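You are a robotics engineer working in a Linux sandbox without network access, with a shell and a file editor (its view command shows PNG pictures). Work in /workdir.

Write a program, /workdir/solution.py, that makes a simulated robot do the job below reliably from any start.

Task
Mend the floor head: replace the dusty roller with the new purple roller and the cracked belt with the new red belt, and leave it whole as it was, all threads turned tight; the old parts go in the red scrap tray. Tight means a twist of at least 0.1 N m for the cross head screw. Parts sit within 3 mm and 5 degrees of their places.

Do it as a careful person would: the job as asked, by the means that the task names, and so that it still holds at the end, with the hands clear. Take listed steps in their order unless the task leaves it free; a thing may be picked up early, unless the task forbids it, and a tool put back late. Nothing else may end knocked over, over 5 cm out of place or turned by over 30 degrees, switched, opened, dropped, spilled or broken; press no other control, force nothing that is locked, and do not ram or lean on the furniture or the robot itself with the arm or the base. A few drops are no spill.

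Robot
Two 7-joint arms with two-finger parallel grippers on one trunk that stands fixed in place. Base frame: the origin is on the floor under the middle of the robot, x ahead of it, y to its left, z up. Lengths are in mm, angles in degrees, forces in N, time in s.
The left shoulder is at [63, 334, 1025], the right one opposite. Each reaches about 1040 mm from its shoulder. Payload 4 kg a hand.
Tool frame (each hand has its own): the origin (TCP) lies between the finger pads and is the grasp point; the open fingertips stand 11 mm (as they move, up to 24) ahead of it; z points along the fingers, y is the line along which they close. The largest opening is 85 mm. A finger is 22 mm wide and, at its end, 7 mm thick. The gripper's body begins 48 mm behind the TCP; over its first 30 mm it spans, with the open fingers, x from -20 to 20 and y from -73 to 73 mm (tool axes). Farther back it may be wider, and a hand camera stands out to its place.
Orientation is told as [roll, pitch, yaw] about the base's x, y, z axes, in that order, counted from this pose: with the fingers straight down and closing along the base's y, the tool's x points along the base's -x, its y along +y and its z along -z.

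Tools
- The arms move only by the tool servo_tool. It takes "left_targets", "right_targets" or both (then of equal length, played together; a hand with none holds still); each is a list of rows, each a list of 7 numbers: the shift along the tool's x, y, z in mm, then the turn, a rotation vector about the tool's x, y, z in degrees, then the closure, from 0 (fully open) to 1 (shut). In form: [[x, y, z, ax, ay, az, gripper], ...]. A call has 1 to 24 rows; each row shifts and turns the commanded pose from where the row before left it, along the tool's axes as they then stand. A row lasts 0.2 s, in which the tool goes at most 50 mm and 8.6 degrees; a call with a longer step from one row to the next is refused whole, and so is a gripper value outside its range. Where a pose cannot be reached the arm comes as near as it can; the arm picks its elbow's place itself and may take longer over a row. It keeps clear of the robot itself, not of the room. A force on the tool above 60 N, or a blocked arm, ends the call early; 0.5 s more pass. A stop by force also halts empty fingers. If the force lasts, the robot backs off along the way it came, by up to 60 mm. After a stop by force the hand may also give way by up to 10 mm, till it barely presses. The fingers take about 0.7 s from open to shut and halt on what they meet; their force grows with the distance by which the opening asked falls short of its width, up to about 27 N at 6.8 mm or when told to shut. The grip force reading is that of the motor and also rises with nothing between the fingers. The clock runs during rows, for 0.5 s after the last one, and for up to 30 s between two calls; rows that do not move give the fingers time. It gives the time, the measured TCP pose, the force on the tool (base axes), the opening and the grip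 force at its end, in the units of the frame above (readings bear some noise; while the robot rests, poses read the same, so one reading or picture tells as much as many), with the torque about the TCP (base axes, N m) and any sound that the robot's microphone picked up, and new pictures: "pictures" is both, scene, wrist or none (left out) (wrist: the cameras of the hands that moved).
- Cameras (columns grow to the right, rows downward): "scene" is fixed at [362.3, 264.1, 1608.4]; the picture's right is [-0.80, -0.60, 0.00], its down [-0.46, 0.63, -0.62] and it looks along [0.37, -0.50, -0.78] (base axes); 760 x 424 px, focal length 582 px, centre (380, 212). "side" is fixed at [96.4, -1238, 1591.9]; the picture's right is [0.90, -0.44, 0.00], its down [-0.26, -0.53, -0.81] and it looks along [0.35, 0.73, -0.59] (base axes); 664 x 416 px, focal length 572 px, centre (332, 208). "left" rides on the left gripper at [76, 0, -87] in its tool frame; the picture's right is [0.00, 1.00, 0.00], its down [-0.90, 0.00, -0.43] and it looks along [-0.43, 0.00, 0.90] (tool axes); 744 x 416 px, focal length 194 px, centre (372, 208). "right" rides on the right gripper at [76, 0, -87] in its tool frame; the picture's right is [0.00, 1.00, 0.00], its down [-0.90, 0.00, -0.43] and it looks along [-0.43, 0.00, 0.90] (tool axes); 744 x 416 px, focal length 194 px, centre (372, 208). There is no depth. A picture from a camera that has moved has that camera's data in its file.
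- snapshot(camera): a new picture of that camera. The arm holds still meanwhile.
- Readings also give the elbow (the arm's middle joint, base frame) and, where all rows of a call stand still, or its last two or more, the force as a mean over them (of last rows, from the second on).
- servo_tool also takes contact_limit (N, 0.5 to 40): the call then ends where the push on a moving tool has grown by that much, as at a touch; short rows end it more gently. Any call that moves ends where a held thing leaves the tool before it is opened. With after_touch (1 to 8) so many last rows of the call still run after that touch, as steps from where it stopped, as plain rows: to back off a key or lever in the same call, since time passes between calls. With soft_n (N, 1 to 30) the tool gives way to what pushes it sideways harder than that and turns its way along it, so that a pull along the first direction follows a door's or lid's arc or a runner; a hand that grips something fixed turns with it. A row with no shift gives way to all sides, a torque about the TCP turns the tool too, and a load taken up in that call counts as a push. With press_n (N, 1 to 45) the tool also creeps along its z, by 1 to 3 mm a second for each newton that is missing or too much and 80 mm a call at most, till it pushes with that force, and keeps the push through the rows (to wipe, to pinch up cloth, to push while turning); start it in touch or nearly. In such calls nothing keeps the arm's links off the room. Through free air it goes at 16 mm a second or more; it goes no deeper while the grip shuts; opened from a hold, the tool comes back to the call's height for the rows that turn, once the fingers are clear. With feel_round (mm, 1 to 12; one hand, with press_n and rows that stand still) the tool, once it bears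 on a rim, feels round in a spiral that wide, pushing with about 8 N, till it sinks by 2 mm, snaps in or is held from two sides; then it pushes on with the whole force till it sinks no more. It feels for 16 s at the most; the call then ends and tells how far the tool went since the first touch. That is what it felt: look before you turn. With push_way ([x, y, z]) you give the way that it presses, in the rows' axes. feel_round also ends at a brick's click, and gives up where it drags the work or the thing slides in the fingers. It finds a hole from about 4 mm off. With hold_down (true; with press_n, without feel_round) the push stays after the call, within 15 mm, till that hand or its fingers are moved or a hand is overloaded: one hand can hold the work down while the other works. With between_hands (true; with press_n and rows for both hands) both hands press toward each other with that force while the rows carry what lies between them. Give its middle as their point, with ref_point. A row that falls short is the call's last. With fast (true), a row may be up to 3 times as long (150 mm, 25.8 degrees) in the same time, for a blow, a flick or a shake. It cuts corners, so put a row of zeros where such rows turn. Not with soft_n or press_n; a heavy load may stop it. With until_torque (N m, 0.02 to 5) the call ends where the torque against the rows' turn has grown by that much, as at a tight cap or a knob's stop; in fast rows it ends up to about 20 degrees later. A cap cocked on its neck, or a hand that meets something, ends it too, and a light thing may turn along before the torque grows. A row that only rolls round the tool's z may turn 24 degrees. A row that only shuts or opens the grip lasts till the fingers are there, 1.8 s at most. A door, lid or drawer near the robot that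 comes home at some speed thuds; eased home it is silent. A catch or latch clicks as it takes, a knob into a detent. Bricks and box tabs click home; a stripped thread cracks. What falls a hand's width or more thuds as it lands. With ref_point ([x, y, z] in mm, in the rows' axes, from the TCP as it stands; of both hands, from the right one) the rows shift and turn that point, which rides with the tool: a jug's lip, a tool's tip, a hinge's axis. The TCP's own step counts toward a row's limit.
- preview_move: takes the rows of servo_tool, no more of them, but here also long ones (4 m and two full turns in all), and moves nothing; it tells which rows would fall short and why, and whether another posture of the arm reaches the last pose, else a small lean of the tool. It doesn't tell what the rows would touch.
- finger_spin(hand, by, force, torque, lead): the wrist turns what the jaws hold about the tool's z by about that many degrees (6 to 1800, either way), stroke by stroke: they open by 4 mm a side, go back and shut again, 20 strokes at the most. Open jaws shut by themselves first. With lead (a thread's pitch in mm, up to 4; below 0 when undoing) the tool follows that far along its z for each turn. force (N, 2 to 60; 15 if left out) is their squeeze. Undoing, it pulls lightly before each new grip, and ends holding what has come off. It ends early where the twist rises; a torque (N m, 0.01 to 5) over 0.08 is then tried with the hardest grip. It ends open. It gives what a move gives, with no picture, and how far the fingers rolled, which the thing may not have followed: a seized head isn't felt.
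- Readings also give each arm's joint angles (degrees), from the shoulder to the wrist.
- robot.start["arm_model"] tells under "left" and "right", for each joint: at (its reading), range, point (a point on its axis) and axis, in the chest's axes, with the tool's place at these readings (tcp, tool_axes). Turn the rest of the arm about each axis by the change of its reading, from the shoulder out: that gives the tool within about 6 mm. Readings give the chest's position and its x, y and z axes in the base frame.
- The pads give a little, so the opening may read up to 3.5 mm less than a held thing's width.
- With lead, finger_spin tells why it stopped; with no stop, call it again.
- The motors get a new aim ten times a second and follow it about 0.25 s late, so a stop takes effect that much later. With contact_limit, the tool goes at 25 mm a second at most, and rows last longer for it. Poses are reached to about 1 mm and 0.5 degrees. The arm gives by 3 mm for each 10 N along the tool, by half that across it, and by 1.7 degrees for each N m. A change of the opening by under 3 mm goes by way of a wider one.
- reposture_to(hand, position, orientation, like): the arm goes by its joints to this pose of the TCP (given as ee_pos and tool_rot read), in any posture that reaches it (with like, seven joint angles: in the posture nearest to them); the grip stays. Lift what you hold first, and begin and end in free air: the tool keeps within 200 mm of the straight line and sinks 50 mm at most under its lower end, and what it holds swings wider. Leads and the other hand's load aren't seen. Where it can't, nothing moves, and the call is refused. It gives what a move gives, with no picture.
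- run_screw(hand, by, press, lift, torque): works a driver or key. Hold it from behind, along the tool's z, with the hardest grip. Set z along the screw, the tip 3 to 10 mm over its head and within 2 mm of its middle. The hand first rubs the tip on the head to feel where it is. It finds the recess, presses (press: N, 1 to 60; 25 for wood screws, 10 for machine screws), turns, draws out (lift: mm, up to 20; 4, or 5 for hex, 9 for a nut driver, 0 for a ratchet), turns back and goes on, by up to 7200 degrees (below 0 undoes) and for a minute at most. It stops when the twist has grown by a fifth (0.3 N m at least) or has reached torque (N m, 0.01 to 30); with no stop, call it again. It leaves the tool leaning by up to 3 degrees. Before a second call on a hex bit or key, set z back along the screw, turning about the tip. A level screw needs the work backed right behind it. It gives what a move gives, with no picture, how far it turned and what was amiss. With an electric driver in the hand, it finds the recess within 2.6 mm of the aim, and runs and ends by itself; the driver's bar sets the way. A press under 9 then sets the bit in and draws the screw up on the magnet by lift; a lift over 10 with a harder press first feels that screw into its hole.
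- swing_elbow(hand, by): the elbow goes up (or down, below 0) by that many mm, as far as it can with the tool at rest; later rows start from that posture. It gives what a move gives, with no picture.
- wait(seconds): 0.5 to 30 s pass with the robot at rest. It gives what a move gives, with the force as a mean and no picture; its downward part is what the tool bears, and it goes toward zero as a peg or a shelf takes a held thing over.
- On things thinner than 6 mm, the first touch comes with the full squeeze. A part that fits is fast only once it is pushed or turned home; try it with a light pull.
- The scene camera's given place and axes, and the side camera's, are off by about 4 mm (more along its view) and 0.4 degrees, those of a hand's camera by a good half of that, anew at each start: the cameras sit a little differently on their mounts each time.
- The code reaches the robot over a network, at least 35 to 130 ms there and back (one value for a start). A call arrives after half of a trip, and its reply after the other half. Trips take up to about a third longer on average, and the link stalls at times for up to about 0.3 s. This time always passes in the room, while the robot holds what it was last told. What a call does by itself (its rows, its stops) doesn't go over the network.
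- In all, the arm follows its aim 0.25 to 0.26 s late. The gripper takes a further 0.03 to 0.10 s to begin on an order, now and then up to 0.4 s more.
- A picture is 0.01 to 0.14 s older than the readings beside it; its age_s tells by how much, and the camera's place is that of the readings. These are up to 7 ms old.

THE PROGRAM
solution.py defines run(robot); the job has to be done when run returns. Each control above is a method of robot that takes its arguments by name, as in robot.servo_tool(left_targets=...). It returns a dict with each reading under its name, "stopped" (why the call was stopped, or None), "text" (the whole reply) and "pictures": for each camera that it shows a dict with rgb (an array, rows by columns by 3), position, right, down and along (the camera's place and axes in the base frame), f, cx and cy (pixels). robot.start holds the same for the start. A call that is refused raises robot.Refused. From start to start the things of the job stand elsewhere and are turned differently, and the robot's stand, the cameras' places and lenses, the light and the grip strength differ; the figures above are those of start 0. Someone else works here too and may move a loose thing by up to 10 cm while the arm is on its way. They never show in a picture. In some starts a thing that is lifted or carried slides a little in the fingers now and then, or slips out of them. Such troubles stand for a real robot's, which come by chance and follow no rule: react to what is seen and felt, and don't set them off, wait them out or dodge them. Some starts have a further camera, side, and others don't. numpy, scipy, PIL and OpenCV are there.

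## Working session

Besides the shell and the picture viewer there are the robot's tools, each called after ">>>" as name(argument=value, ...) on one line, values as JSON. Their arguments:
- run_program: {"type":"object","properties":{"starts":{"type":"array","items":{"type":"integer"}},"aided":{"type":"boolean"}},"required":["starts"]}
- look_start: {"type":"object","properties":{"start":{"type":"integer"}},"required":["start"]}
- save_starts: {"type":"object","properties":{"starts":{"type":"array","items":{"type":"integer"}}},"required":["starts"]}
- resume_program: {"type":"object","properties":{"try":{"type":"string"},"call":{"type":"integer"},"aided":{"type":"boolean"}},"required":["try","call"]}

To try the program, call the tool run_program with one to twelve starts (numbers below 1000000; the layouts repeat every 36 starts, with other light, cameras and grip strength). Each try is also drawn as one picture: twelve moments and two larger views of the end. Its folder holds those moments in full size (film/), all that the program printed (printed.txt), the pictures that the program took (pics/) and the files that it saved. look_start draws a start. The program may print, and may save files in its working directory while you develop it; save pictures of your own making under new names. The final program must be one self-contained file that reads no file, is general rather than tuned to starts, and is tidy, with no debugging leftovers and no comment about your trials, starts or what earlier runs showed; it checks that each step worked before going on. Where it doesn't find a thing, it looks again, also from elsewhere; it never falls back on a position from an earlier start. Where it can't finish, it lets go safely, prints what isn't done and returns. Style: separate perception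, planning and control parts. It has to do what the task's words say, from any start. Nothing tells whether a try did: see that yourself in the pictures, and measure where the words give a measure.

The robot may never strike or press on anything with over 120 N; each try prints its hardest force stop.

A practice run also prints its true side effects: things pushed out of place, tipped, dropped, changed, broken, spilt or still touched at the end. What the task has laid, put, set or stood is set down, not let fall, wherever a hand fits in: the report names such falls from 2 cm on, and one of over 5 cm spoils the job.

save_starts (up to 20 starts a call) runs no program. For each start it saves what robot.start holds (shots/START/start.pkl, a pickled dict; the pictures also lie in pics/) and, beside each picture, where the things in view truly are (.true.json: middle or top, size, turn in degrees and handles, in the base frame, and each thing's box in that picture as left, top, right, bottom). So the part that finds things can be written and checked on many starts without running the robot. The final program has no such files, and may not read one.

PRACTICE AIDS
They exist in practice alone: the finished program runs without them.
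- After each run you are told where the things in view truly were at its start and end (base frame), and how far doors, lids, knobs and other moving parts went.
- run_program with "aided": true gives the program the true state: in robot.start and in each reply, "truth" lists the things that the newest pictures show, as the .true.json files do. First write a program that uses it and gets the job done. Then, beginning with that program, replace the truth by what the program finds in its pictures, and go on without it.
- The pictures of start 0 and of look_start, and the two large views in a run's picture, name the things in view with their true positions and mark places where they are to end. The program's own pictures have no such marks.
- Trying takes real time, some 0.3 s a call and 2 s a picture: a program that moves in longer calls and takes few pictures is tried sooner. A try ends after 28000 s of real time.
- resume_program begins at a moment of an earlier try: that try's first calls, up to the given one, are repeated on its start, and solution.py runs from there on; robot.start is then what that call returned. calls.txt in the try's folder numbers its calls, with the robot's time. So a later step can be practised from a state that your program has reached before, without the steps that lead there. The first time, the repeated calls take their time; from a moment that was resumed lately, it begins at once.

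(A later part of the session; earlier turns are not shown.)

```bash
cd /workdir && cat src/c_perception.py
```

```text
# ======================================================================================
# Perception
# ======================================================================================

Fit = namedtuple("Fit", "pose share count")

# For each colour: a mix of the channels that falls across the thing's outline, and a test for its pixels.
COLOURS = {
    "red": ((1, -2, 1), lambda r, g, b: (r - np.maximum(g, b) > 0.25 * r + 4) & (r - 2 * g + b > 0.2 * r)),
    "yellow": ((0, 1, -1), lambda r, g, b: (g - b > 0.5 * g + 4) & (g > 0.66 * r) & (g < 1.05 * r)),
    "yellowish": ((0, 1, -1), lambda r, g, b: (g - b > 0.2 * g + 4) & (g > 0.6 * r) & (g < 1.05 * r)),
    "purple": ((1, -2, 1), lambda r, g, b: (b - g > 0.3 * b + 4) & (r - g > 0.08 * b) & (b > r)),
    "green": ((-1, 2, -1), lambda r, g, b: (g - r > 0.3 * g + 3) & (g - b > 0.15 * g)),
}


class View:
    """A hand camera's picture with the camera's pose and the boxes that may stand in its way."""

    def __init__(self, picture, hand, blockers):
        rgb = picture["rgb"].astype(np.float32)
        self.told = np.eye(4)
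        self.told[:3] = np.column_stack([picture[key] for key in ("right", "down", "along", "position")])
        self.focal, self.centre = picture["f"], np.array([picture["cx"], picture["cy"]]) - 0.5
        self.size = np.array(rgb.shape[1::-1])
        self.hand, self.tool, self.blockers = hand, hand.pose, blockers
        bright = rgb.max(2)
        greys = rgb[(np.ptp(rgb, axis=2) < 0.25 * bright) & (bright > 60) & (bright < 250)]
        cast = np.median(greys / greys.mean(1, keepdims=True), axis=0) if len(greys) else np.ones(3, np.float32)
        self.rgb = cv2.GaussianBlur(rgb / cast, (0, 0), 0.6)
        self.layers = {}

    @property
    def camera(self):
        return self.hand.base_fix @ self.told @ self.hand.mount_fix

    def layer(self, colour):
        """The colour's contrast picture and its mask."""
        if colour not in self.layers:
            mix, test = COLOURS[colour]
            self.layers[colour] = self.rgb @ np.float32(mix), test(*cv2.split(self.rgb)).astype(np.float32)
        return self.layers[colour]

    def compare(self, earlier, level):
        """Add the layer of what has changed since an earlier view from the same place."""
        spots = self.on_level(np.indices(self.size).T.reshape(-1, 2), level).reshape(self.rgb.shape)
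        now, before = np.log(self.rgb + 12), np.log(sample(earlier.rgb, earlier.project(spots)) + 12)
        now -= np.median(now - before, axis=(0, 1))
        change = np.maximum(cv2.erode(before, None) - now, now - cv2.dilate(before, None)).max(2)
        change = ndimage.grey_closing(change, 3)
        self.layers["changed"] = 100 * change, np.float32(change > 0.2)

    def project(self, points):
        local = apply(inv(self.camera), points)
        return self.centre + self.focal * local[..., :2] / np.maximum(local[..., 2:], 5.0)

    def on_level(self, pixels, height):
        rays = np.c_[(pixels - self.centre) / self.focal, np.ones(len(pixels))] @ self.camera[:3, :3].T
        return place(self.camera) + rays * (height - self.camera[2, 3]) / np.minimum(rays[:, 2:], -1e-3)

    def shows(self, points, blockers=()):
        """Which of the points lie in the picture with nothing known in front of them."""
        pixels = self.project(points)
        shown = np.all((pixels > 3) & (pixels < self.size - 4), axis=1)
        for solid in [*self.blockers, *blockers]:
            into = inv(solid.pose)
            eye = apply(into, place(self.camera))
            rays = apply(into, points) - eye + 1e-9
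            first, second = (-solid.half - eye) / rays, (solid.half - eye) / rays
            enter, leave = np.minimum(first, second).max(1), np.maximum(first, second).min(1)
            shown &= ~((enter < leave) & (enter < 1) & (enter > 0))
        return shown


def sample(picture, pixels):
    pixels = np.float32(pixels)
    return cv2.remap(picture, pixels[..., 0], pixels[..., 1], cv2.INTER_LINEAR, borderMode=cv2.BORDER_REPLICATE)


def draw(view, parts, pose, zoom=1):
    """The silhouette of convex parts, and the corners round each part's own outline."""
    canvas = np.zeros(view.size[::-1] * zoom, np.uint8)
    pixels = np.float32(view.project(apply(pose, np.concatenate(parts))))
    rims = []
    for part, spots in zip(parts, np.split(pixels, np.cumsum([len(part) for part in parts]))):
        rim = cv2.convexHull(spots, returnPoints=False)[:, 0]
        cv2.fillConvexPoly(canvas, np.int32(np.round(spots[rim] * zoom * 16)), 1, shift=4)
        rims.append(part[rim])
    return canvas, rims


def outline(view, parts, pose, blockers):
    """Points of a thing that lie on its visible silhouette, and their outward directions in the picture."""
    canvas, rims = draw(view, parts, pose, zoom=2)
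    starts, ends = np.concatenate(rims), np.concatenate([np.roll(rim, -1, axis=0) for rim in rims])
    runs = view.project(apply(pose, ends)) - view.project(apply(pose, starts))
    lengths = np.clip(norm(runs, axis=1), 1e-6, 400)
    marks = np.interp(np.arange(1, lengths.sum(), 2.0), np.append(0, np.cumsum(lengths)), np.arange(len(runs) + 1))
    edge = np.minimum(marks.astype(int), len(runs) - 1)
    points = starts[edge] + (marks - edge)[:, None] * (ends - starts)[edge]
    normals = (runs[:, ::-1] * [1, -1] / np.maximum(norm(runs, axis=1), 1e-6)[:, None])[edge]
    shown = view.shows(apply(pose, points), blockers)
    points, normals = points[shown], normals[shown]
    beside = view.project(apply(pose, points))[:, None] + normals[:, None] * [[1.0], [2.5]]
    beside = np.int32(np.round(2 * beside))
    free = ~canvas[beside[..., 1], beside[..., 0]].any(1)
    return points[free], normals[free]


def edge_offsets(view, colour, pixels, normals, reach):
    """How far along each normal the colour ends; nan where it does not."""
    contrast, mask = view.layer(colour)
    along = np.arange(-reach - 2.5, reach + 2.6, 0.5)
    lines = pixels[:, None] + along[:, None] * normals[:, None]
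    profile, inside = sample(contrast, lines), sample(mask, lines)
    fall = profile[:, 3:-5] - profile[:, 5:-3]
    before, here, after = fall[:, :-2], fall[:, 1:-1], fall[:, 2:]
    usable = (here >= before) & (here >= after) & (here > 4) & (inside[:, 3:-7] > 0.3) & (inside[:, 10:] < 0.5)
    best = np.argmax(usable * np.sqrt(np.abs(here)) * np.exp(-(along[5:-5] / reach) ** 2), axis=1)
    pick = np.arange(len(best)), best
    peak = 0.25 * (before[pick] - after[pick]) / np.minimum(before[pick] - 2 * here[pick] + after[pick], -1e-6)
    return np.where(usable[pick], along[5:-5][best] + peak, np.nan)


def outline_errors(view, shape, pose, blockers, reach):
    """The outline's errors in pixels, and their slopes by the thing's pose and by the camera's mount."""
    errors, slopes = [np.zeros(0)], [np.zeros((0, 12))]
    to_camera = inv(view.camera) @ pose
    for patch in shape:
        points, normals = outline(view, patch.parts, pose, blockers)
        if len(points):
            errors.append(edge_offsets(view, patch.colour, view.project(apply(pose, points)), normals, reach))
            local = apply(to_camera, points)
            grade = np.c_[normals, -(normals * local[:, :2]).sum(1) / local[:, 2]] * view.focal / local[:, 2:]
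            own = grade @ to_camera[:3, :3]
            slopes.append(np.c_[own, np.radians(np.cross(points, own)), -grade, np.radians(np.cross(grade, local))])
    return np.concatenate(errors), np.concatenate(slopes)


def fit(views, kind, pose, spread, blockers=(), reach=10, calibrate=False):
    """Lay a thing's outline on the colour edges in the views.

    spread tells how far each of the six freedoms may leave the first guess.
    calibrate corrects the camera's mount as well.
    """
    hand, guess = views[0].hand, pose
    stiffness = 1 / np.maximum([*spread, *np.multiply(calibrate, [2.5, 2.5, 2.5, 0.25, 0.25, 0.25])], 1e-4) ** 2
    for span in (reach, reach, reach, 0.6 * reach, 0.6 * reach, 3, 3, 2, 2, 2):
        span = max(2, round(span))
        found = [outline_errors(view, kind.shape, pose, [*blockers, *moved(kind.screens, pose)], span) for view in views]
        errors, slopes = map(np.concatenate, zip(*found))
        seen = ~np.isnan(errors)
        weighted = slopes[seen].T / (1 + (errors[seen] / (0.4 * span)) ** 2) ** 2
        gone = inv(guess) @ pose
        drift = np.concatenate([place(gone), rotvec(gone), place(hand.mount_fix), rotvec(hand.mount_fix)])
        drift[6:] *= calibrate
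        step = np.linalg.solve(weighted @ slopes[seen] + np.diag(stiffness), weighted @ errors[seen] - stiffness * drift)
        pose = pose @ nudge(step[:6])
        if calibrate:
            hand.mount_fix = hand.mount_fix @ nudge(step[6:])
    count = int((np.abs(errors[seen]) < 1.2).sum())
    return Fit(pose, count / max(len(errors), 1), count)


def merit(found):
    return found.count * found.share ** 2


def convincing(found):
    return found is not None and found.share > 0.5 and found.count > 50


def blobs(view, colour):
    """The pixels of each patch of a colour; small gaps are bridged."""
    mask = view.layer(colour)[1] > 0
    labels, count = ndimage.label(ndimage.binary_dilation(mask, iterations=3 if colour == "purple" else 1))
    patches = [np.argwhere(mask & (labels == label))[:, ::-1] for label in range(1, count + 1)]
    return [pixels[::1 + len(pixels) // 400] for pixels in patches if len(pixels) > 40]


def overlap(view, patch, pose, blockers):
    """How well a patch's silhouette covers its colour and nothing more, from 0 to 1."""
    if not view.shows(apply(pose, [np.concatenate(patch.parts).mean(0)]), blockers)[0]:
        return 0.0
    canvas = draw(view, patch.parts, pose)[0]
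    left, top, width, height = cv2.boundingRect(canvas)
    window = np.s_[max(top - 8, 0):top + height + 8, max(left - 8, 0):left + width + 8]
    drawn, seen = (cv2.GaussianBlur(np.float32(layer[window]), (0, 0), 2)
                   for layer in (canvas, view.layer(patch.colour)[1]))
    return np.minimum(drawn, seen).sum() / (np.maximum(drawn, seen)[drawn > 1e-3].sum() + 50)


def extent(kind):
    """The middle of a thing's coloured part and its lengths along its axes."""
    points = np.concatenate(kind.shape[0].parts)
    return (points.min(0) + points.max(0)) / 2, np.ptp(points, axis=0)


def tumbles(kind):
    """Poses over a level in which a fallen thing may have come to lie."""
    middle, lengths = extent(kind)
    sides = [turn(z=90)] if lengths.argmax() == 1 else [turn(x=(90 if kind is COVER else 45) * i) for i in range(4)]
    for side, slope, height in itertools.product(sides, (-22, 0, 22), (10, 30, 50, 70)):
        yield shift(z=height) @ turn(y=slope) @ side @ shift(*-middle)


def guesses(view, kind, rests):
    """Poses in which a thing that lies in one of some rests would give rise to a blob of the view."""
    middle, lengths = extent(kind)
    for pixels, rest in itertools.product(blobs(view, kind.colour), rests):
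        spots = view.on_level(pixels, apply(rest, middle)[2])[:, :2]
        centre, sides, angle = cv2.minAreaRect(np.float32(spots))
        if 0.4 < max(sides) / lengths.max() < 3 and norm(centre - view.camera[:2, 3]) < 500:
            for yaw in angle + np.arange(0, 360, 90):
                pose = turn(z=yaw) @ rest
                yield shift(*(centre - apply(pose, middle)[:2])) @ pose


def search(views, kind, levels, blockers=(), last=None, fallen=False):
    """The best fit of a thing anywhere in the views, or None.

    The plate and the standing cover look alike from both ends, so they are taken to face about as they last did.
    """
    rests = [shift(z=level) @ rest for rest in (tumbles(kind) if fallen else kind.rests) for level in levels]
    poses = [pose for view in views for pose in guesses(view, kind, rests)]
    if last is not None and (kind is PLATE or kind is COVER):
        poses = [pose for pose in poses if pose[:3, 0] @ last[:3, 0] > 0 or pose[2, 2] < 0.8]
    poses.sort(key=lambda pose: -sum(overlap(view, patch, pose, blockers) for view in views for patch in kind.shape))
    chosen = []
    for pose in poses:
        if len(chosen) < (50 if fallen else 12) and all(max(apart(pose, other)) > 10 + 5 * fallen for other in chosen):
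            chosen.append(pose)
    fits = (fit(views, kind, pose, freedoms(kind, pose, fallen), blockers) for pose in chosen)
    return max(fits, key=merit, default=None)


def freedoms(kind, pose, fallen):
    """How far a lying thing may be from a guess, in its own axes. The plate's thin stripe hardly tells its height."""
    if fallen:
        return [15, 15, 15, 10, 0 if extent(kind)[1].argmax() == 1 else 10, 10]
    upright = np.abs(pose[2, :3]) > 0.7
    return [*np.where(upright, 0 if kind is PLATE else 5, 20), *np.where(upright, 10, 0.02)]


def bristle_match(view, pose):
    """How well the roller's bristle rows lie on their colours and break up the purple of its body."""
    eye = apply(inv(pose), place(view.camera))[::2]
    purple = view.layer("purple")[0]
    body = np.percentile(sample(purple, view.project(apply(pose, bristle_tufts(0) * [0, 1, 0]))), 70) + 1
    match = 0.0
    for row, colour in enumerate((None, "yellow", "green")):
        tufts = bristle_tufts(row)
        rays = (eye - tufts[:, ::2]) / norm(eye - tufts[:, ::2], axis=1, keepdims=True)
        in_line = np.abs(tufts[:, 0] * rays[:, 1] - tufts[:, 2] * rays[:, 0]) < 11
        in_front = (tufts[:, ::2] * rays).sum(1) > 0
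        shown, pixels = view.shows(apply(pose, tufts)), view.project(apply(pose, tufts))
        match += 2 * (0.6 - np.clip(sample(purple, pixels).ravel() / body, 0, 1))[shown & in_line & in_front].sum()
        if colour:
            match += (sample(view.layer(colour)[1], pixels).ravel() - 0.5)[shown & (in_front | ~in_line)].sum()
    return match


def rolled(views, pose, flips=(0, 180)):
    """Turn a fitted roller end for end and about its axis till its bristle rows match."""
    def match(candidate):
        return sum(bristle_match(view, candidate) for view in views)

    pose = max((pose @ turn(z=flip) @ turn(y=roll) for flip in flips for roll in range(0, 360, 4)), key=match)
    return max((pose @ turn(y=roll) for roll in np.arange(-4, 4.1, 0.5)), key=match)


def aimed_by_bit(view, pose):
    """Swing the held driver's pose about its grip till the bit is where it shows against the yellow cover."""
    along, across = np.meshgrid(np.arange(-20, 24, 0.1), np.arange(-8, 8.1, 0.2), indexing="ij")
    rgb = sample(view.rgb, view.project(apply(pose, DRIVER_TIP + np.dstack([along, across, 0 * along]))))
    yellow = (rgb[..., 1] - rgb[..., 2]) / (rgb[..., 1] + 1)
    steel = yellow < 0.6 * np.percentile(yellow, 70)
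    widths = steel.sum(1)
    full = np.median(widths[-50:])
    narrow = np.flatnonzero(widths < 9)
    if not 15 < full < 50 or not len(narrow):
        return None
    x, y = along[narrow[-1], 0] - BIT_POINT, across[narrow[-1]:][steel[narrow[-1]:]].mean()
    return pose @ turn(*np.degrees(np.array([-y, x]) / DRIVER_TIP[2]))


def locate(views, kind, table, blockers, last, fallen):
    """The pose of a thing that lies about, or None; last is where it was last known to be."""
    fits = [search(views, kind, [table], blockers, last, fallen)]
    if last is not None and kind is not PLATE and not fallen:
        fits.append(fit(views, kind, last, (10, 10, 10, 3, 3 * (kind is not ROLLER), 5), blockers))
    found = max(filter(convincing, fits), key=merit, default=None)
    if found is None:
        return None
    if kind is DRIVER:
        return fit(views, kind, shift(*place(found.pose)), (10, 10, 5, 0, 0, 0), blockers).pose
    return rolled(views, found.pose) if kind is ROLLER else found.pose


def still_there(view, kind, pose, table, blockers):
    """Whether a view shows a thing at a pose, and not better anywhere else."""
    here = fit([view], kind, pose, (1.5, 1.5, 1.5, 0, 0, 0), blockers, reach=4)
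    elsewhere = search([view], kind, [table], blockers, pose)
    if convincing(elsewhere) and apart(elsewhere.pose, pose)[0] > 15 and merit(elsewhere) > 1.3 * merit(here):
        return False
    return here.share > 0.35


def in_fingers(view, holder):
    """The fit of a held thing. It may have slid and swung between the pads; a pinched one may also sit askew."""
    kind, pads = holder.load.kind, holder.pose @ shift(z=FINGERTIP - 6)
    grip = inv(pads) @ holder.load_pose
    held = kind._replace(shape=[Patch(colour, [apply(grip, part) for part in parts]) for colour, parts in kind.shape],
                         screens=moved(kind.screens, grip))
    sideways, deep, askew = float(view.hand is holder and kind is not PLATE), 3 * (kind is not PLATE), 3 * holder.pinching
    starts = ((0, 0), (-30, 0), (-12, 0), (12, 0), (30, 0), (0, -20), (0, -8), (0, 8), (0, 20))
    fits = [fit([view], held, pads @ shift(x=slide) @ turn(y=swing), (6, sideways, deep, askew, 5, askew))
            for slide, swing in starts if kind is not PLATE or not slide]
    best = max(fits, key=lambda found: merit(found) * (1.15 if found is fits[0] else 1))
    centred = shift(y=0 if holder.pinching else -(inv(pads) @ best.pose)[1, 3])
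    if kind is ROLLER:
        grip = inv(best.pose) @ rolled([view], best.pose @ grip, flips=(0,))
    return best._replace(pose=best.pose @ centred @ grip)


def driver_in_fingers(view, pose):
    """The held driver's pose, or None: its body tells how deep it sits in the fingers, its bit how it leans."""
    for depths in ((0, -6, 6, 12), (0,)):
        body = max((fit([view], DRIVER, pose @ shift(z=depth), (0.1, 0.5, 6, 0, 0, 0)) for depth in depths), key=merit)
        pose = aimed_by_bit(view, body.pose)
        if pose is None:
            break
    return pose


def bare_table(views, points, blockers):
    """Which points on the table are free of wood, mats and the like in at least one view."""
    bare = np.zeros(points.shape[:2], bool)
    for view in views:
        rgb = sample(view.rgb, view.project(points))
        tint = np.ptp(rgb, axis=2)
        plain = (tint < 0.25 * rgb.max(2)) | (rgb[..., 1] - rgb.min(2) < 0.25 * tint)
        bare |= plain & view.shows(points.reshape(-1, 3), blockers).reshape(bare.shape)
    return ndimage.binary_opening(bare)
```

```bash
cd /workdir && cat src/d_planning.py
```

```text
# ======================================================================================
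# Planning
# ======================================================================================

# tool is the tool's pose in the thing's frame; cost ranks grasps that are equally clear.
# cant is the angle by which the pads meet the thing askew, and by which they then set it straight.
Grasp = namedtuple("Grasp", "tool opening width cost cant", defaults=[0])

SHOULDERS = {"left": np.array([60.0, 330.0, 1025.0]), "right": np.array([60.0, -330.0, 1025.0])}
WRIST = np.array([0.0, 0.0, -309.5])
ARM_LENGTH = 728.0
CELL = 3.0
MAP_CORNER = np.array([-190.0, -420.0])
MAP_CELLS = (145, 300)
CLUTTER_HEIGHT = 22.0
PLATE_HOLD = 29.5
ROLLER_HOLD = 9.0
BELT_HOLD = (10, -9.5)
BELT_WORKSPACE = box((-68, 68), (101, 145), (-60, 0))


def overreach(side, tool):
    return max(norm(apply(tool, WRIST) - SHOULDERS[side]) - ARM_LENGTH, 0.0)


def eased(side, tool):
    """A tool pose, leant towards the shoulder if the arm is too short for it."""
    axis = np.cross(SHOULDERS[side] - apply(tool, WRIST), tool[:3, 2])
    angle = 1.1 * np.degrees(overreach(side, tool) / norm(WRIST))
    return shift(*place(tool)) @ turn(*axis * angle / norm(axis)) @ attitude(tool)


def skin(boxes, spacing=14.0):
    """Points all over the faces of boxes."""
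    points = []
    for solid in boxes:
        axes = [np.linspace(-1, 1, 2 + int(2 * half / spacing)) for half in solid.half]
        grid = np.stack(np.meshgrid(*axes), -1).reshape(-1, 3)
        points.append(apply(solid.pose, grid[np.abs(grid).max(1) == 1] * solid.half))
    return np.concatenate(points)


def distance(points, solid):
    """The least distance of points from a box; below zero inside it."""
    beyond = np.abs(apply(inv(solid.pose), points)) - solid.half
    return (norm(np.maximum(beyond, 0), axis=1) + np.minimum(beyond.max(1), 0)).min()


def approach(tool, opening):
    """Points of the hand on its way to a grasp."""
    hand = skin(hand_boxes(opening))
    return np.concatenate([apply(tool @ shift(z=-back), hand) for back in (0, 30, 60)])


class Bench:
    """What is known of the work place: the head, the things about it and the bare table."""

    def __init__(self, head):
        self.head = head
        self.table = head[2, 3] - HEAD_HEIGHT
        self.fixtures = moved(HEAD.solids, head)
        self.things = {}
        self.fallen = set()
        self.failed_grasps = []
        self.room = np.full(MAP_CELLS, 100.0)

    def note(self, kind, pose):
        self.things[kind.name] = kind, pose

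    def forget(self, kind):
        del self.things[kind.name]
        self.fallen.discard(kind.name)

    def note_fall(self, kind, pose):
        self.note(kind, shift(z=self.table - pose[2, 3]) @ pose)
        self.fallen.add(kind.name)

    def pose(self, kind):
        return self.things.get(kind.name, (kind, None))[1]

    def map_table(self, views):
        """Note how far each cell of the table is from the nearest one that is not bare."""
        cells = np.moveaxis(np.indices(MAP_CELLS), 0, -1) * CELL + MAP_CORNER
        points = apply(self.head, np.dstack([cells, np.full(MAP_CELLS, -HEAD_HEIGHT)]))
        bare = bare_table(views, points, self.fixtures)
        bare[0] = False
        self.room = CELL * (ndimage.distance_transform_edt(bare) - ndimage.distance_transform_edt(~bare))

    def room_at(self, points):
        cells = (apply(inv(self.head), points)[..., :2] - MAP_CORNER) / CELL
        return ndimage.map_coordinates(self.room, np.moveaxis(cells, -1, 0), order=1)

    def solids(self, without=None):
        return self.fixtures + [solid for kind, pose in self.things.values() if kind is not without
                                for solid in moved(kind.solids, pose)]

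    def screens(self, kind):
        """What may hide a thing; a fallen one may lie in the open head."""
        if kind.name in self.fallen:
            return moved(OPEN_HEAD_WALLS, self.head)
        return self.solids(kind)

    def in_channel(self, roller):
        """Whether a roller lies so deep in the head that no fingers fit beside it."""
        x, y, z = apply(inv(self.head @ ROLLER_SEAT) @ roller, ROLLER_MIDDLE) - ROLLER_MIDDLE
        return abs(x) < 12 and abs(y) < 30 and z < 16

    def in_tray(self, kind):
        spine = corners(kind.solids[0]) * (kind.solids[0].half > 20)
        return np.all(np.abs(apply(inv(self.pose(TRAY)) @ self.pose(kind), spine)) < (125, 45, 35))

    def backdrop(self):
        """The space behind the work, where leaflets lean, is kept out of."""
        backs = [apply(inv(self.head) @ pose, corners(solid))[:, 0].max()
                 for kind, pose in self.things.values() if kind is not DRIVER for solid in kind.solids]
        frame = self.head @ shift(max([155.0, *backs]), 0, -HEAD_HEIGHT) @ turn(y=20)
        return box((0, 200), (-900, 900), (0, 330), frame)

    def clearance(self, points, without=None):
        return min(distance(points, solid) for solid in self.solids(without) + [self.backdrop()])

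    def route(self, side, start, goal, body):
        """Poses that lead up, across and down to a goal, no higher than the things on the way call for."""
        points, routes = skin(body, 25), []
        for height, detour in itertools.product(range(60, 340, 20), (False, True)):
            stops = [shift(z=max(self.table + height - end[2, 3], 0)) @ end for end in (start, goal)]
            if detour:
                _, y, z = (place(stops[0]) + place(stops[1])) / 2
                stops[1:1] = [shift(self.head[0, 3] - 70, y, z) @ attitude(end) for end in stops]
            tools = stops[:1] + [tool for a, b in zip(stops, stops[1:]) for tool in steps(a, b, 20, 10)]
            swept = np.concatenate([apply(tool, points) for tool in tools])
            gap = min(self.clearance(swept), swept[:, 2].min() - self.table - CLUTTER_HEIGHT, 12)
            gap -= 3 * max(overreach(side, tool) for tool in tools)
            routes.append((gap + 3 * min(gap - 5, 0) - height / 40 - detour / 4, stops + [goal]))
            if gap >= 12:
                break
        return max(routes, key=lambda route: route[0])[1]

    def vantage(self, point, body):
        """A clear pose of the right hand from which its camera looks down on a point."""
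        points, (ahead, across, _) = skin(body, 25), point - SHOULDERS["right"]
        bearing = np.degrees(np.arctan2(across, ahead))
        for back, height in itertools.product(range(30, 300, 50), (230, 280, 330, 380)):
            tool = (shift(*point[:2], self.table + height) @ turn(z=bearing) @ shift(x=-back) @ turn(y=-back / 10)
                    @ turn(z=max(20 - bearing, 15)) @ DOWN @ shift(*-CAMERA_ON_HAND))
            if not overreach("right", tool) and self.clearance(apply(tool, points)) > 20:
                break
        return tool

    def allows(self, tool, opening):
        """Whether the right hand can be at a pose without overreaching or sinking into the table."""
        lowest = min(corners(solid)[:, 2].min() for solid in moved(hand_boxes(opening), tool))
        return not overreach("right", tool) and tool[2, 2] < -0.2 and lowest > self.table - 10

    def ranked(self, kind, pose, grasps):
        """The grasps in reach of the right hand, the clearest and cheapest first."""
        def worth(grasp):
            tool = pose @ grasp.tool
            points = approach(tool, grasp.opening)
            gap = self.clearance(points, kind)
            room = self.room_at(points[points[:, 2] < self.table + CLUTTER_HEIGHT]).min(initial=4)
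            repeats = sum(np.exp(-np.hypot(*apart(tool, failed @ turn(z=flip))) / 25)
                          for failed in self.failed_grasps for flip in (0, 180))
            return min(gap, 8) / 2 + 2 * min(gap - 2, 0) + np.clip(min(room, 4 * room), -12, 4) - grasp.cost - 5 * repeats

        return sorted((grasp for grasp in grasps if self.allows(pose @ grasp.tool, grasp.opening)), key=worth, reverse=True)

    def meetings(self, tools, giver):
        """Those tool poses that keep a taking hand clear of the giving one and of the bench, the clearest first."""
        def gap(tool):
            points = apply(tool, skin(hand_boxes(28)[8:]))
            return min(self.clearance(points), *(distance(points, solid) for solid in giver))

        return sorted((tool for tool in tools if gap(tool) > 5), key=gap, reverse=True)

    def parking(self, kind, grip):
        """Poses on the bare table beside the head where the right hand can leave a thing, the best first."""
        def footprint(solid):
            return skin([Box(solid.pose, solid.half * (np.abs(solid.pose[2, :3]) < 0.7))], 10)

        solids = self.solids(kind) + moved([BELT_WORKSPACE], self.head)
        taken = cKDTree(np.concatenate([footprint(solid) for solid in solids])[:, :2])
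        x, y = np.mgrid[-170:131:10, 180:421:10].reshape(2, -1)
        spots, places = apply(self.head, np.c_[x, y, np.full(len(x), -HEAD_HEIGHT)]), []
        liking = -np.abs(x + 40) / 10 - y / 10
        for yaw in range(-180, 180, 180 if kind is ROLLER else 15):
            pose = turn(z=heading(self.head) + yaw) @ rest_for(kind, grip)
            points = spots[:, None] + footprint(moved(kind.solids, pose)[0])
            room = np.minimum(self.room_at(points), 145 - apply(inv(self.head), points)[..., 0]).min(1)
            for i in np.flatnonzero(room > 3):
                gap = taken.query(points[i, :, :2], distance_upper_bound=60)[0].min()
                if gap > 14:
                    places.append((min(room[i], 20) + min(gap, 50) - abs(yaw) / 15 + liking[i], shift(*spots[i]) @ pose))
        places.sort(key=lambda entry: -entry[0])
        hand, tried = apply(inv(grip), skin(hand_boxes(50))), []
        for _, pose in places:
            fresh = all(np.abs((pose - other) * [50, 50, 50, 1]).max() > 15 for other in tried)
            leaving, fetching = shift(20, 20, 100) @ pose @ inv(grip), shift(*apply(pose, (0, 0, 100))) @ DOWN
            if fresh and not overreach("right", leaving) and not overreach("right", fetching):
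                tried.append(pose)
                if self.clearance(apply(pose, hand), kind) > 8 and self.allows(pose @ inv(grip), 50):
                    yield pose

    def plate_would_bar_belt(self):
        """Whether the sole plate, once it is moved back, stands in the way of the best grasps of the new belt."""
        pose, plate = self.pose(BELT), moved(PLATE.solids, self.head @ PLATE_REST)[0]
        return any(distance(approach(pose @ grasp.tool, grasp.opening), plate) < 12
                   for grasp in self.ranked(BELT, pose, belt_grasps(pose))[:3])


def rest_for(kind, grip):
    """The way of lying that leaves the hand most upright, but for the cover: the one nearest to standing."""
    if kind is COVER:
        return next((rest for rest in COVER_TILTS if (rest @ inv(grip))[2, 2] < -0.22), COVER_TILTS[-1])
    return min(kind.rests, key=lambda rest: (rest @ inv(grip))[2, 2] + rest[2, 3] / 100)


def in_place(offset):
    """Whether a part that sits at an offset from its place is near enough."""
    gap, angle = apart(offset, np.eye(4))
    return gap < 2.4 and angle < 4


def canted(angle):
    """The move of the tool that leans it sideways about its fingertips."""
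    return shift(z=FINGERTIP - 4) @ turn(x=angle) @ shift(z=4 - FINGERTIP)


def belt_grasps(pose):
    """On the faces of a belt that stands. One that lies flat is taken across its loop, or by one run of it."""
    grasps = []
    for pitch, yaw in itertools.product((0, -5, 5, -10, 10, -20, 20, -30, 30), (180, 0)):
        fingers = (shift(z=11 * abs(np.sin(np.radians(pitch)))) @ turn(y=pitch) @ turn(z=yaw) @ DOWN
                   @ shift(z=-FINGERTIP))
        if abs(pose[2, 1]) < 0.7:
            upright = turn(x=0 if pose[2, 2] > 0 else 180)
            for (x, z), cant in itertools.product((BELT_HOLD, (-15, -9), (-22, 5), (0, 2), (20, 0)), (0, -12, 12)):
                cost = abs(pitch) / 10 + abs(cant) / 8 + 3 * (yaw == 0 or (x, z) != BELT_HOLD)
                grasps.append(Grasp(upright @ shift(x, 0, z) @ fingers @ canted(cant), 20, BELT_WIDTH, cost, cant))
            continue
        level = turn(x=-90 * np.sign(pose[2, 1]))
        for (x, width, play), cant in itertools.product(((-28, 31, 11), (36, 19, 11), (42, 18, 7)), (0, -9, 9)):
            tool = level @ shift(x, 0, abs(cant) / 5 - 7) @ fingers @ canted(cant)
            grasps.append(Grasp(tool, width + play, width, abs(pitch) / 12 + abs(cant) * width / 150 + (play < 10), cant))
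        for x, side, lean in itertools.product((-19, -5, 10, 24), (-1, 1), (-10, -5, 0, 10, 20)):
            run = level @ shift(x, side * (11.2 - 0.105 * x), -8) @ turn(z=-6 * side)
            cant = lean * side * (1 if yaw == 0 else -1)
            opening, cost = 10 - x / 10 + abs(lean) / 10, 1.3 + x / 15 + abs(pitch) / 12 + abs(lean) / 8
            grasps.append(Grasp(run @ fingers @ canted(cant), opening, BELT_THICKNESS, cost, cant))
    return grasps


def fit_for_pulleys(grip):
    """Whether a belt is held so that the fingers pass between the pulleys."""
    x, _, z = apply(inv(grip), (0, 0, FINGERTIP))
    return grip[2, 2] < -0.92 and abs(x - BELT_HOLD[0]) < 5 and -14 < z < 0


def belt_end_holds(end):
    """Tool poses on the faces of the belt's small end (1) or big end (-1), at a slant that leaves the rest free."""
    return [shift(35 if end > 0 else -30) @ turn(y=90 * end + slant) @ turn(z=yaw) @ DOWN @ shift(z=-FINGERTIP)
            for slant in (-40, 40) for yaw in (0, 180)]


def unrolled(pose):
    """A roller's pose without its roll, and how far its square end blocks are from level."""
    roll = np.degrees(np.arctan2(-pose[2, 0], pose[2, 2]))
    return pose @ turn(y=-roll), (roll + 45) % 90 - 45


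def roller_grasps(pose):
    """Best round the roller's middle, leaning with its end blocks as far as the table allows."""
    level, roll = unrolled(pose)
    square = np.clip(roll, -17, 17)
    return [Grasp(inv(pose) @ level @ shift(y=ROLLER_HOLD + y) @ turn(y=lean) @ turn(x=pitch) @ turn(z=yaw) @ DOWN
                  @ shift(z=-18.5), 50, ROLLER_WIDTH, abs(lean - square) / 2 + abs(pitch) / 2 + abs(y) / 4 + yaw / 90)
            for y, lean, pitch, yaw in itertools.product((0, -45, 45), (square, -17, -8, 0, 8, 17), (0, -25, 25), (90, 270))]


def fit_for_slots(grip):
    """Whether a roller is held square, near its middle and with its end blocks level."""
    return abs(unrolled(DOWN @ grip)[1]) < 10 and abs(grip[2, 1]) < 0.25 and abs(inv(grip)[1, 3] - ROLLER_HOLD) < 30


def plate_grasps(_):
    """Across the handle, so deep that the fingertips feel the plate."""
    return [Grasp(shift(z=PLATE_HOLD - 2) @ turn(z=90) @ DOWN @ canted(cant), 32, 16, cant, cant) for cant in (0, 1.5, 3)]


def cover_grasps(pose):
    """Across the handle. A cover that has fallen over is taken by the handle's ends, or else by an end wall."""
    if pose[2, 2] > 0.8:
        return [Grasp(shift(z=27.5) @ turn(z=yaw) @ DOWN @ canted(cant), 28, 12, cost + abs(cant), cant)
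                for yaw, cost in ((180, 0), (0, 6)) for cant in (0, -12, 12)]

    def fingers(slant):
        return turn(x=slant) @ turn(z=-90 * np.sign(slant)) @ DOWN @ shift(z=-FINGERTIP)

    return ([Grasp(shift(z=16.8) @ fingers(slant) @ shift(z=7), 52, 38, abs(slant) / 20)
             for slant in (-75, -65, -55, 55, 65, 75)]
            + [Grasp(shift(x, -13, -28) @ fingers(slant) @ shift(z=4), 18, 2.5, 10 + abs(slant) / 15)
               for x in (-66.5, 66.5) for slant in (90, 120, 145, -145)])


def driver_grasps(_):
    return [Grasp(turn(y=-55) @ DOWN @ shift(z=-6), 70, 42, 0)]
```

```bash
cd /workdir && cat src/e_control.py src/x_dev.py
```

```text
# ======================================================================================
# Control
# ======================================================================================

# grip is the held thing's pose in the tool frame.
Load = namedtuple("Load", "kind grip width")


class Setback(Exception):
    """A step did not work; it may be tried again."""


class Stuck(Setback):
    """A gripped thing does not come away."""


class FellShort(Setback):
    """An arm has not got to a pose."""


class Link:
    """The robot with its newest readings."""

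    def __init__(self, robot):
        self.robot = robot
        self.reply = robot.start

    def ask(self, control, **arguments):
        try:
            return getattr(self.robot, control)(**arguments)
        except self.robot.Refused as refusal:
            raise Setback(f"the robot refused a call ({refusal})") from None

    def act(self, control, **arguments):
        self.reply = self.ask(control, **arguments)
        return self.reply


class Hand:
    """One arm. Its rows are relative to the commanded pose, so that pose is tracked as the aim."""

    def __init__(self, link, side):
        self.link, self.side = link, side
        self.mount_fix, self.base_fix = np.eye(4), np.eye(4)
        self.aim = self.pose
        self.closure = 1 - min(self.width, FULL_OPENING) / FULL_OPENING
        self.load = None
        self.strained = False

    def reading(self, name):
        return np.array(self.link.reply[f"{self.side}_{name}"], float)

    @property
    def pose(self):
        roll, pitch, yaw = self.reading("tool_rot")
        return self.base_fix @ shift(*self.reading("ee_pos")) @ turn(z=yaw) @ turn(y=pitch) @ turn(x=roll) @ DOWN

    @property
    def width(self):
        return max(float(self.reading("gripper_width")), 0.0)

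    @property
    def load_pose(self):
        return self.pose @ self.load.grip

    @load_pose.setter
    def load_pose(self, pose):
        self.load = self.load._replace(grip=inv(self.pose) @ pose)

    @property
    def lost_load(self):
        return self.load is not None and self.width < 0.5 * self.load.width

    @property
    def pinching(self):
        """Whether the fingers hold a belt by the edge, with its loop facing the hand."""
        return self.holds(BELT) and abs(self.load.grip[2, 1]) > 0.7

    def holds(self, *kinds):
        return self.load is not None and any(self.load.kind is kind for kind in kinds)

    def body(self):
        """The hand and its load as boxes in the tool frame."""
        return hand_boxes(self.width) + (moved(self.load.kind.solids, self.load.grip) if self.load else [])

    def holding_at(self, pose):
        """The tool pose that brings the load to a pose."""
        return pose @ inv(self.load.grip)

    def rows(self, poses):
        moves = [inv(a) @ b for a, b in zip([self.aim] + poses, poses)]
        return {f"{self.side}_targets": [[*map(float, place(move)), *map(float, rotvec(move)), float(self.closure)]
                                         for move in moves]}

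    def path(self, targets, pace, swing):
        legs = [steps(a, b, pace, swing) for a, b in zip((self.aim,) + targets, targets) if max(apart(a, b)) > 0.01]
        return list(itertools.chain(*legs)) or [targets[-1]]

    def reaches(self, *targets):
        return "every row is in reach" in self.link.ask("preview_move", **self.rows(self.path(targets, 250, 45)))["text"]

    def play(self, poses, **options):
        """Run up to 24 rows; tell whether they were ended early."""
        start = self.aim
        reply = self.link.act("servo_tool", **self.rows(poses), **options)
        stopped, text = bool(reply["stopped"]), reply["text"]
        if "on the row's line" in text:
            line = [pose for a, b in zip([start] + poses, poses) for pose in [a] + steps(a, b, 0.2, 0.2)]
            self.aim = min(line, key=lambda pose: np.hypot(*apart(pose, self.pose)))
        elif stopped or "out of reach" in text or "press_n" in options:
            self.aim, self.strained = self.pose, "press_n" in options
        elif self.strained:
            self.aim, self.strained = self.pose, False
        else:
            self.aim = poses[-1]
        if self.load and ("left the tool" in text or self.lost_load):
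            raise Setback(f"the {self.load.kind.name} slipped out of the fingers")
        if "out of reach" in text:
            raise FellShort(f"the {self.side} arm fell short of a pose")
        if stopped and not options:
            raise Setback(f"the {self.side} arm was stopped ({reply['stopped']})")
        return stopped

    def move(self, *targets, pace=40.0, swing=8.0, touch=None, opening=None, settle=2):
        """Go through poses at a pace in mm a row; with touch (N), stop at a contact and tell whether there was one."""
        if opening is not None:
            self.closure = 1 - opening / FULL_OPENING
        poses = self.path(targets, pace, swing)
        poses += [poses[-1]] * settle
        options = {"contact_limit": touch} if touch else {}
        return any(self.play(poses[i:i + 24], **options) for i in range(0, len(poses), 24))

    def shove(self, x=0.0, y=0.0, z=0.0, **options):
        """Move along the base's axes."""
        return self.move(shift(x, y, z) @ self.aim, **options)

    def home_in(self, *targets, point=(0.0, 0.0, FINGERTIP), **options):
        """Go through poses one by one, each time taking out what a point of the tool has missed its place by."""
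        for target in targets:
            self.aim = shift(*(apply(self.pose, point) - apply(self.aim, point))) @ self.aim
            if self.move(target, settle=1, **options):
                return True
        return False

    def push(self, way, force, poses, **options):
        """Keep up a push in a direction while going through poses."""
        return self.play(poses, press_n=force, push_way=[*map(float, self.aim[:3, :3].T @ way)], **options)

    def press(self, force, rows, swivel=0.0, **options):
        """Push down for some rows, each of which may turn the tool about the vertical."""
        poses = [shift(*place(self.aim)) @ turn(z=swivel * (row + 1)) @ attitude(self.aim) for row in range(rows)]
        return self.push((0, 0, -1), force, poses, **options)

    def reposture(self, pose, joints):
        """Go by the joints to an upright pose, in the posture nearest to some joint angles."""
        self.link.act("reposture_to", hand=self.side, position=[*map(float, place(pose))],
                      orientation=[0.0, 0.0, float(heading(pose @ DOWN))], like=joints)
        self.aim = self.pose

    def grip(self, kind, pose, width):
        """Shut the fingers on a thing of a known width."""
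        self.move(self.aim, opening=0, settle=1)
        if not -min(3.5, width / 2) < self.width - width < 3.5:
            raise Setback(f"the fingers missed the {kind.name}")
        self.load = Load(kind, inv(self.pose) @ pose, self.width)

    def spread(self, opening):
        """Set the opening of empty fingers."""
        if not self.load and abs(self.width - min(opening, FULL_OPENING)) > 1:
            self.move(self.aim, opening=min(opening, FULL_OPENING), settle=0)

    def release(self, opening):
        self.load = None
        self.spread(opening)



# ---------------- dev only
import pickle as _pk, time as _tm, traceback as _tb, base64 as _b64, zlib as _zl
np.set_printoptions(precision=1, suppress=True, linewidth=200)
_D=dict(n=0,views=[],truth=None,job=None)
def note(*a):
    with open('log.txt','a') as f: print(*a,file=f)
_ask=Link.ask
def _ask2(self,control,**k):
    try: r=_ask(self,control,**k)
    except Setback as e: note('REFUSED',control,e); raise
    _D['n']+=1
    if control=='snapshot':
        _D['truth']=r.get('truth'); _D['pic']=r['pictures'][k['camera']]
    elif control=='preview_move':
        if 'every row is in reach' not in r['text']: note(_D['n'],'preview',r['text'][:260].replace('\n',' '),len(list(k.values())[0]))
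    else:
        s='left' if 'left_targets' in k else 'right'
        ex=[l for l in r['text'].split('\n') if not l.startswith(('left_','right_','chest','t:','right joints allow','stops so','left joints allow'))]
        ex=' / '.join(ex).replace('stopped in row','row').replace(' (right hand)','').replace("the force on the tool changed by as much as was asked; the commanded pose now lies on the row's line, as far along as the tool got",'touch')[:200]
        f=lambda v:','.join('%g'%x for x in v)
        note(_D['n'],s[0],len(k.get(s+'_targets',[])),''.join(o[0] for o in k if 'targets' not in o),f(r[s+'_ee_pos']),' ',f(r[s+'_tool_rot']),'F',f(r[s+'_contact_force']),'M',f(r[s+'_moment']),'w',r[s+'_gripper_width'],ex,'J',','.join('%d'%x for x in r[s+'_joint angles']))
    return r
Link.ask=_ask2
_look=Handler.look
def _look2(self,hand,at=None):
    v=_look(self,hand,at); p=dict(_D['pic']); i=len(_D['views']); _D['views'].append(0)
    cv2.imwrite('v%03d.png'%i,p.pop('rgb')[...,::-1])
    with open('views.pkl','ab') as f: _pk.dump(dict(pic=p,side=hand.side,mount=hand.mount_fix,base=hand.base_fix,blockers=[tuple(b) for b in v.blockers],truth=_D['truth'],right=self.right.pose,left=self.left.pose,grip=self.right.load.grip if self.right.load else None,head=self.bench.head if self.bench else None),f)
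    note(_D['n'],'VIEW',i,hand.side); return v
Handler.look=_look2
_NAMES={'sole plate':'grey sole plate','belt cover':'yellow belt cover','new roller':'purple roller','new belt':'red belt','screwdriver':'electric cross screwdriver','scrap tray':'scrap','dusty roller':'dusty roller','cracked belt':'cracked'}
def _tru(kind):
    return ' ; '.join(' '.join(str(t[k]).replace('.0,',',').replace('.0]',']') for k in ('centre','yaw','tilt','pivot','axis') if t.get(k) is not None) for t in _D['truth'] or [] if t['name'].startswith(_NAMES[kind.name]))
_REF={'sole plate':(-30.5,8,6),'belt cover':(0,-2.5,-13),'new roller':(0,13,0),'dusty roller':(0,13,0),'screwdriver':(0,0,-136)}
def _ps(kind,P): return '%s %s'%(apply(P,_REF.get(kind.name,(0,0,0))),rotvec(P))
_spot=Handler.spot
def _spot2(self,kind,views):
    r=_spot(self,kind,views); note('SPOT',kind.name,_ps(kind,self.bench.pose(kind)) if r else None,'| T',_tru(kind)); return r
Handler.spot=_spot2
_fit=in_fingers
def in_fingers(*a,**k):
    r=_fit(*a,**k); _D['fit']=r; return r
_gauge=Handler.gauge
def _gauge2(self,h,*a):
    g=h.load.grip; K=h.load.kind
    try: return _gauge(self,h,*a)
    finally:
        d=inv(g)@h.load.grip; note('GAUGE',K.name,_ps(K,h.load_pose),'d',place(d),rotvec(d),'%.2f %d'%_D['fit'][1:],'| T',_tru(K))
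Handler.gauge=_gauge2
_gd=Job.gauge_driver
def _gd2(self):
    _gd(self); P=self.right.load_pose; note('TIP',apply(inv(self.bench.head)@P,DRIVER_TIP)+[685,-268,780],rotvec(P),'| T',_tru(DRIVER).split(';')[-1])
Job.gauge_driver=_gd2
_KINDS={k.name:k for k in list(globals().values()) if isinstance(k,Kind)}
def _state(job):
    S={k:v for k,v in vars(job).items() if k not in('link','left','right','bench','earlier_views')}
    H={h.side:dict(vars(h),link=None,load=h.load and (h.load.kind.name,*h.load[1:])) for h in (job.left,job.right)}
    B=job.bench and dict(vars(job.bench),things={n:p for n,(k,p) in job.bench.things.items()},fixtures=[tuple(b) for b in job.bench.fixtures])
    return dict(S=S,H=H,B=B,n=_D['n'])
def _restore(job,st):
    vars(job).update(st['S']); _D['n']=st['n']
    for h in (job.left,job.right):
        d=st['H'][h.side]; vars(h).update(d,link=job.link,load=d['load'] and Load(_KINDS[d['load'][0]],*d['load'][1:]))
    B=st['B']; job.bench=Bench(B['head']); vars(job.bench).update(B,things={n:(_KINDS[n],p) for n,p in B['things'].items()},fixtures=[Box(*b) for b in B['fixtures']])
_D['out']=[]
def _sb(self,m): Exception.__init__(self,m); note('SETBACK',m); _D['out'].append('%d:%s'%(_D.get('step',-1),m[4:34]))
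Setback.__init__=_sb
def run(robot):
    job=Job(robot); t0=_tm.time(); out=_D['out']
    _FIRST,_LAST,hook=0,_END,_HOOK
    if robot.start['t']>0:
        _,_FIRST,_LAST,hook,st=min(_STATES,key=lambda s:abs(s[0]-robot.start['t'])); _restore(job,_pk.loads(_zl.decompress(_b64.b64decode(st))))
    S=job.steps()
    if hook: S=globals()[hook](job,S) or []
    i=_FIRST
    for i,(name,step) in list(enumerate(S))[_FIRST:_LAST]:
        _pk.dump(_state(job),open('state%d.pkl'%i,'wb')); note('STEP',i,name,'call',_D['n'],'t',job.link.reply['t'],'real %.0f'%(_tm.time()-t0))
        _D['step']=i
        try: bad=job.attempt(step,_TRIES)
        except Exception: note('CRASH',_tb.format_exc()); print(out,_tb.format_exc()[-100:]); return
        if bad: print('FAILED',out[-2:]); return
    _pk.dump(_state(job),open('state%d.pkl'%(i+1),'wb')); note('END real %.0f'%(_tm.time()-t0)); print('ok',len(out))
```

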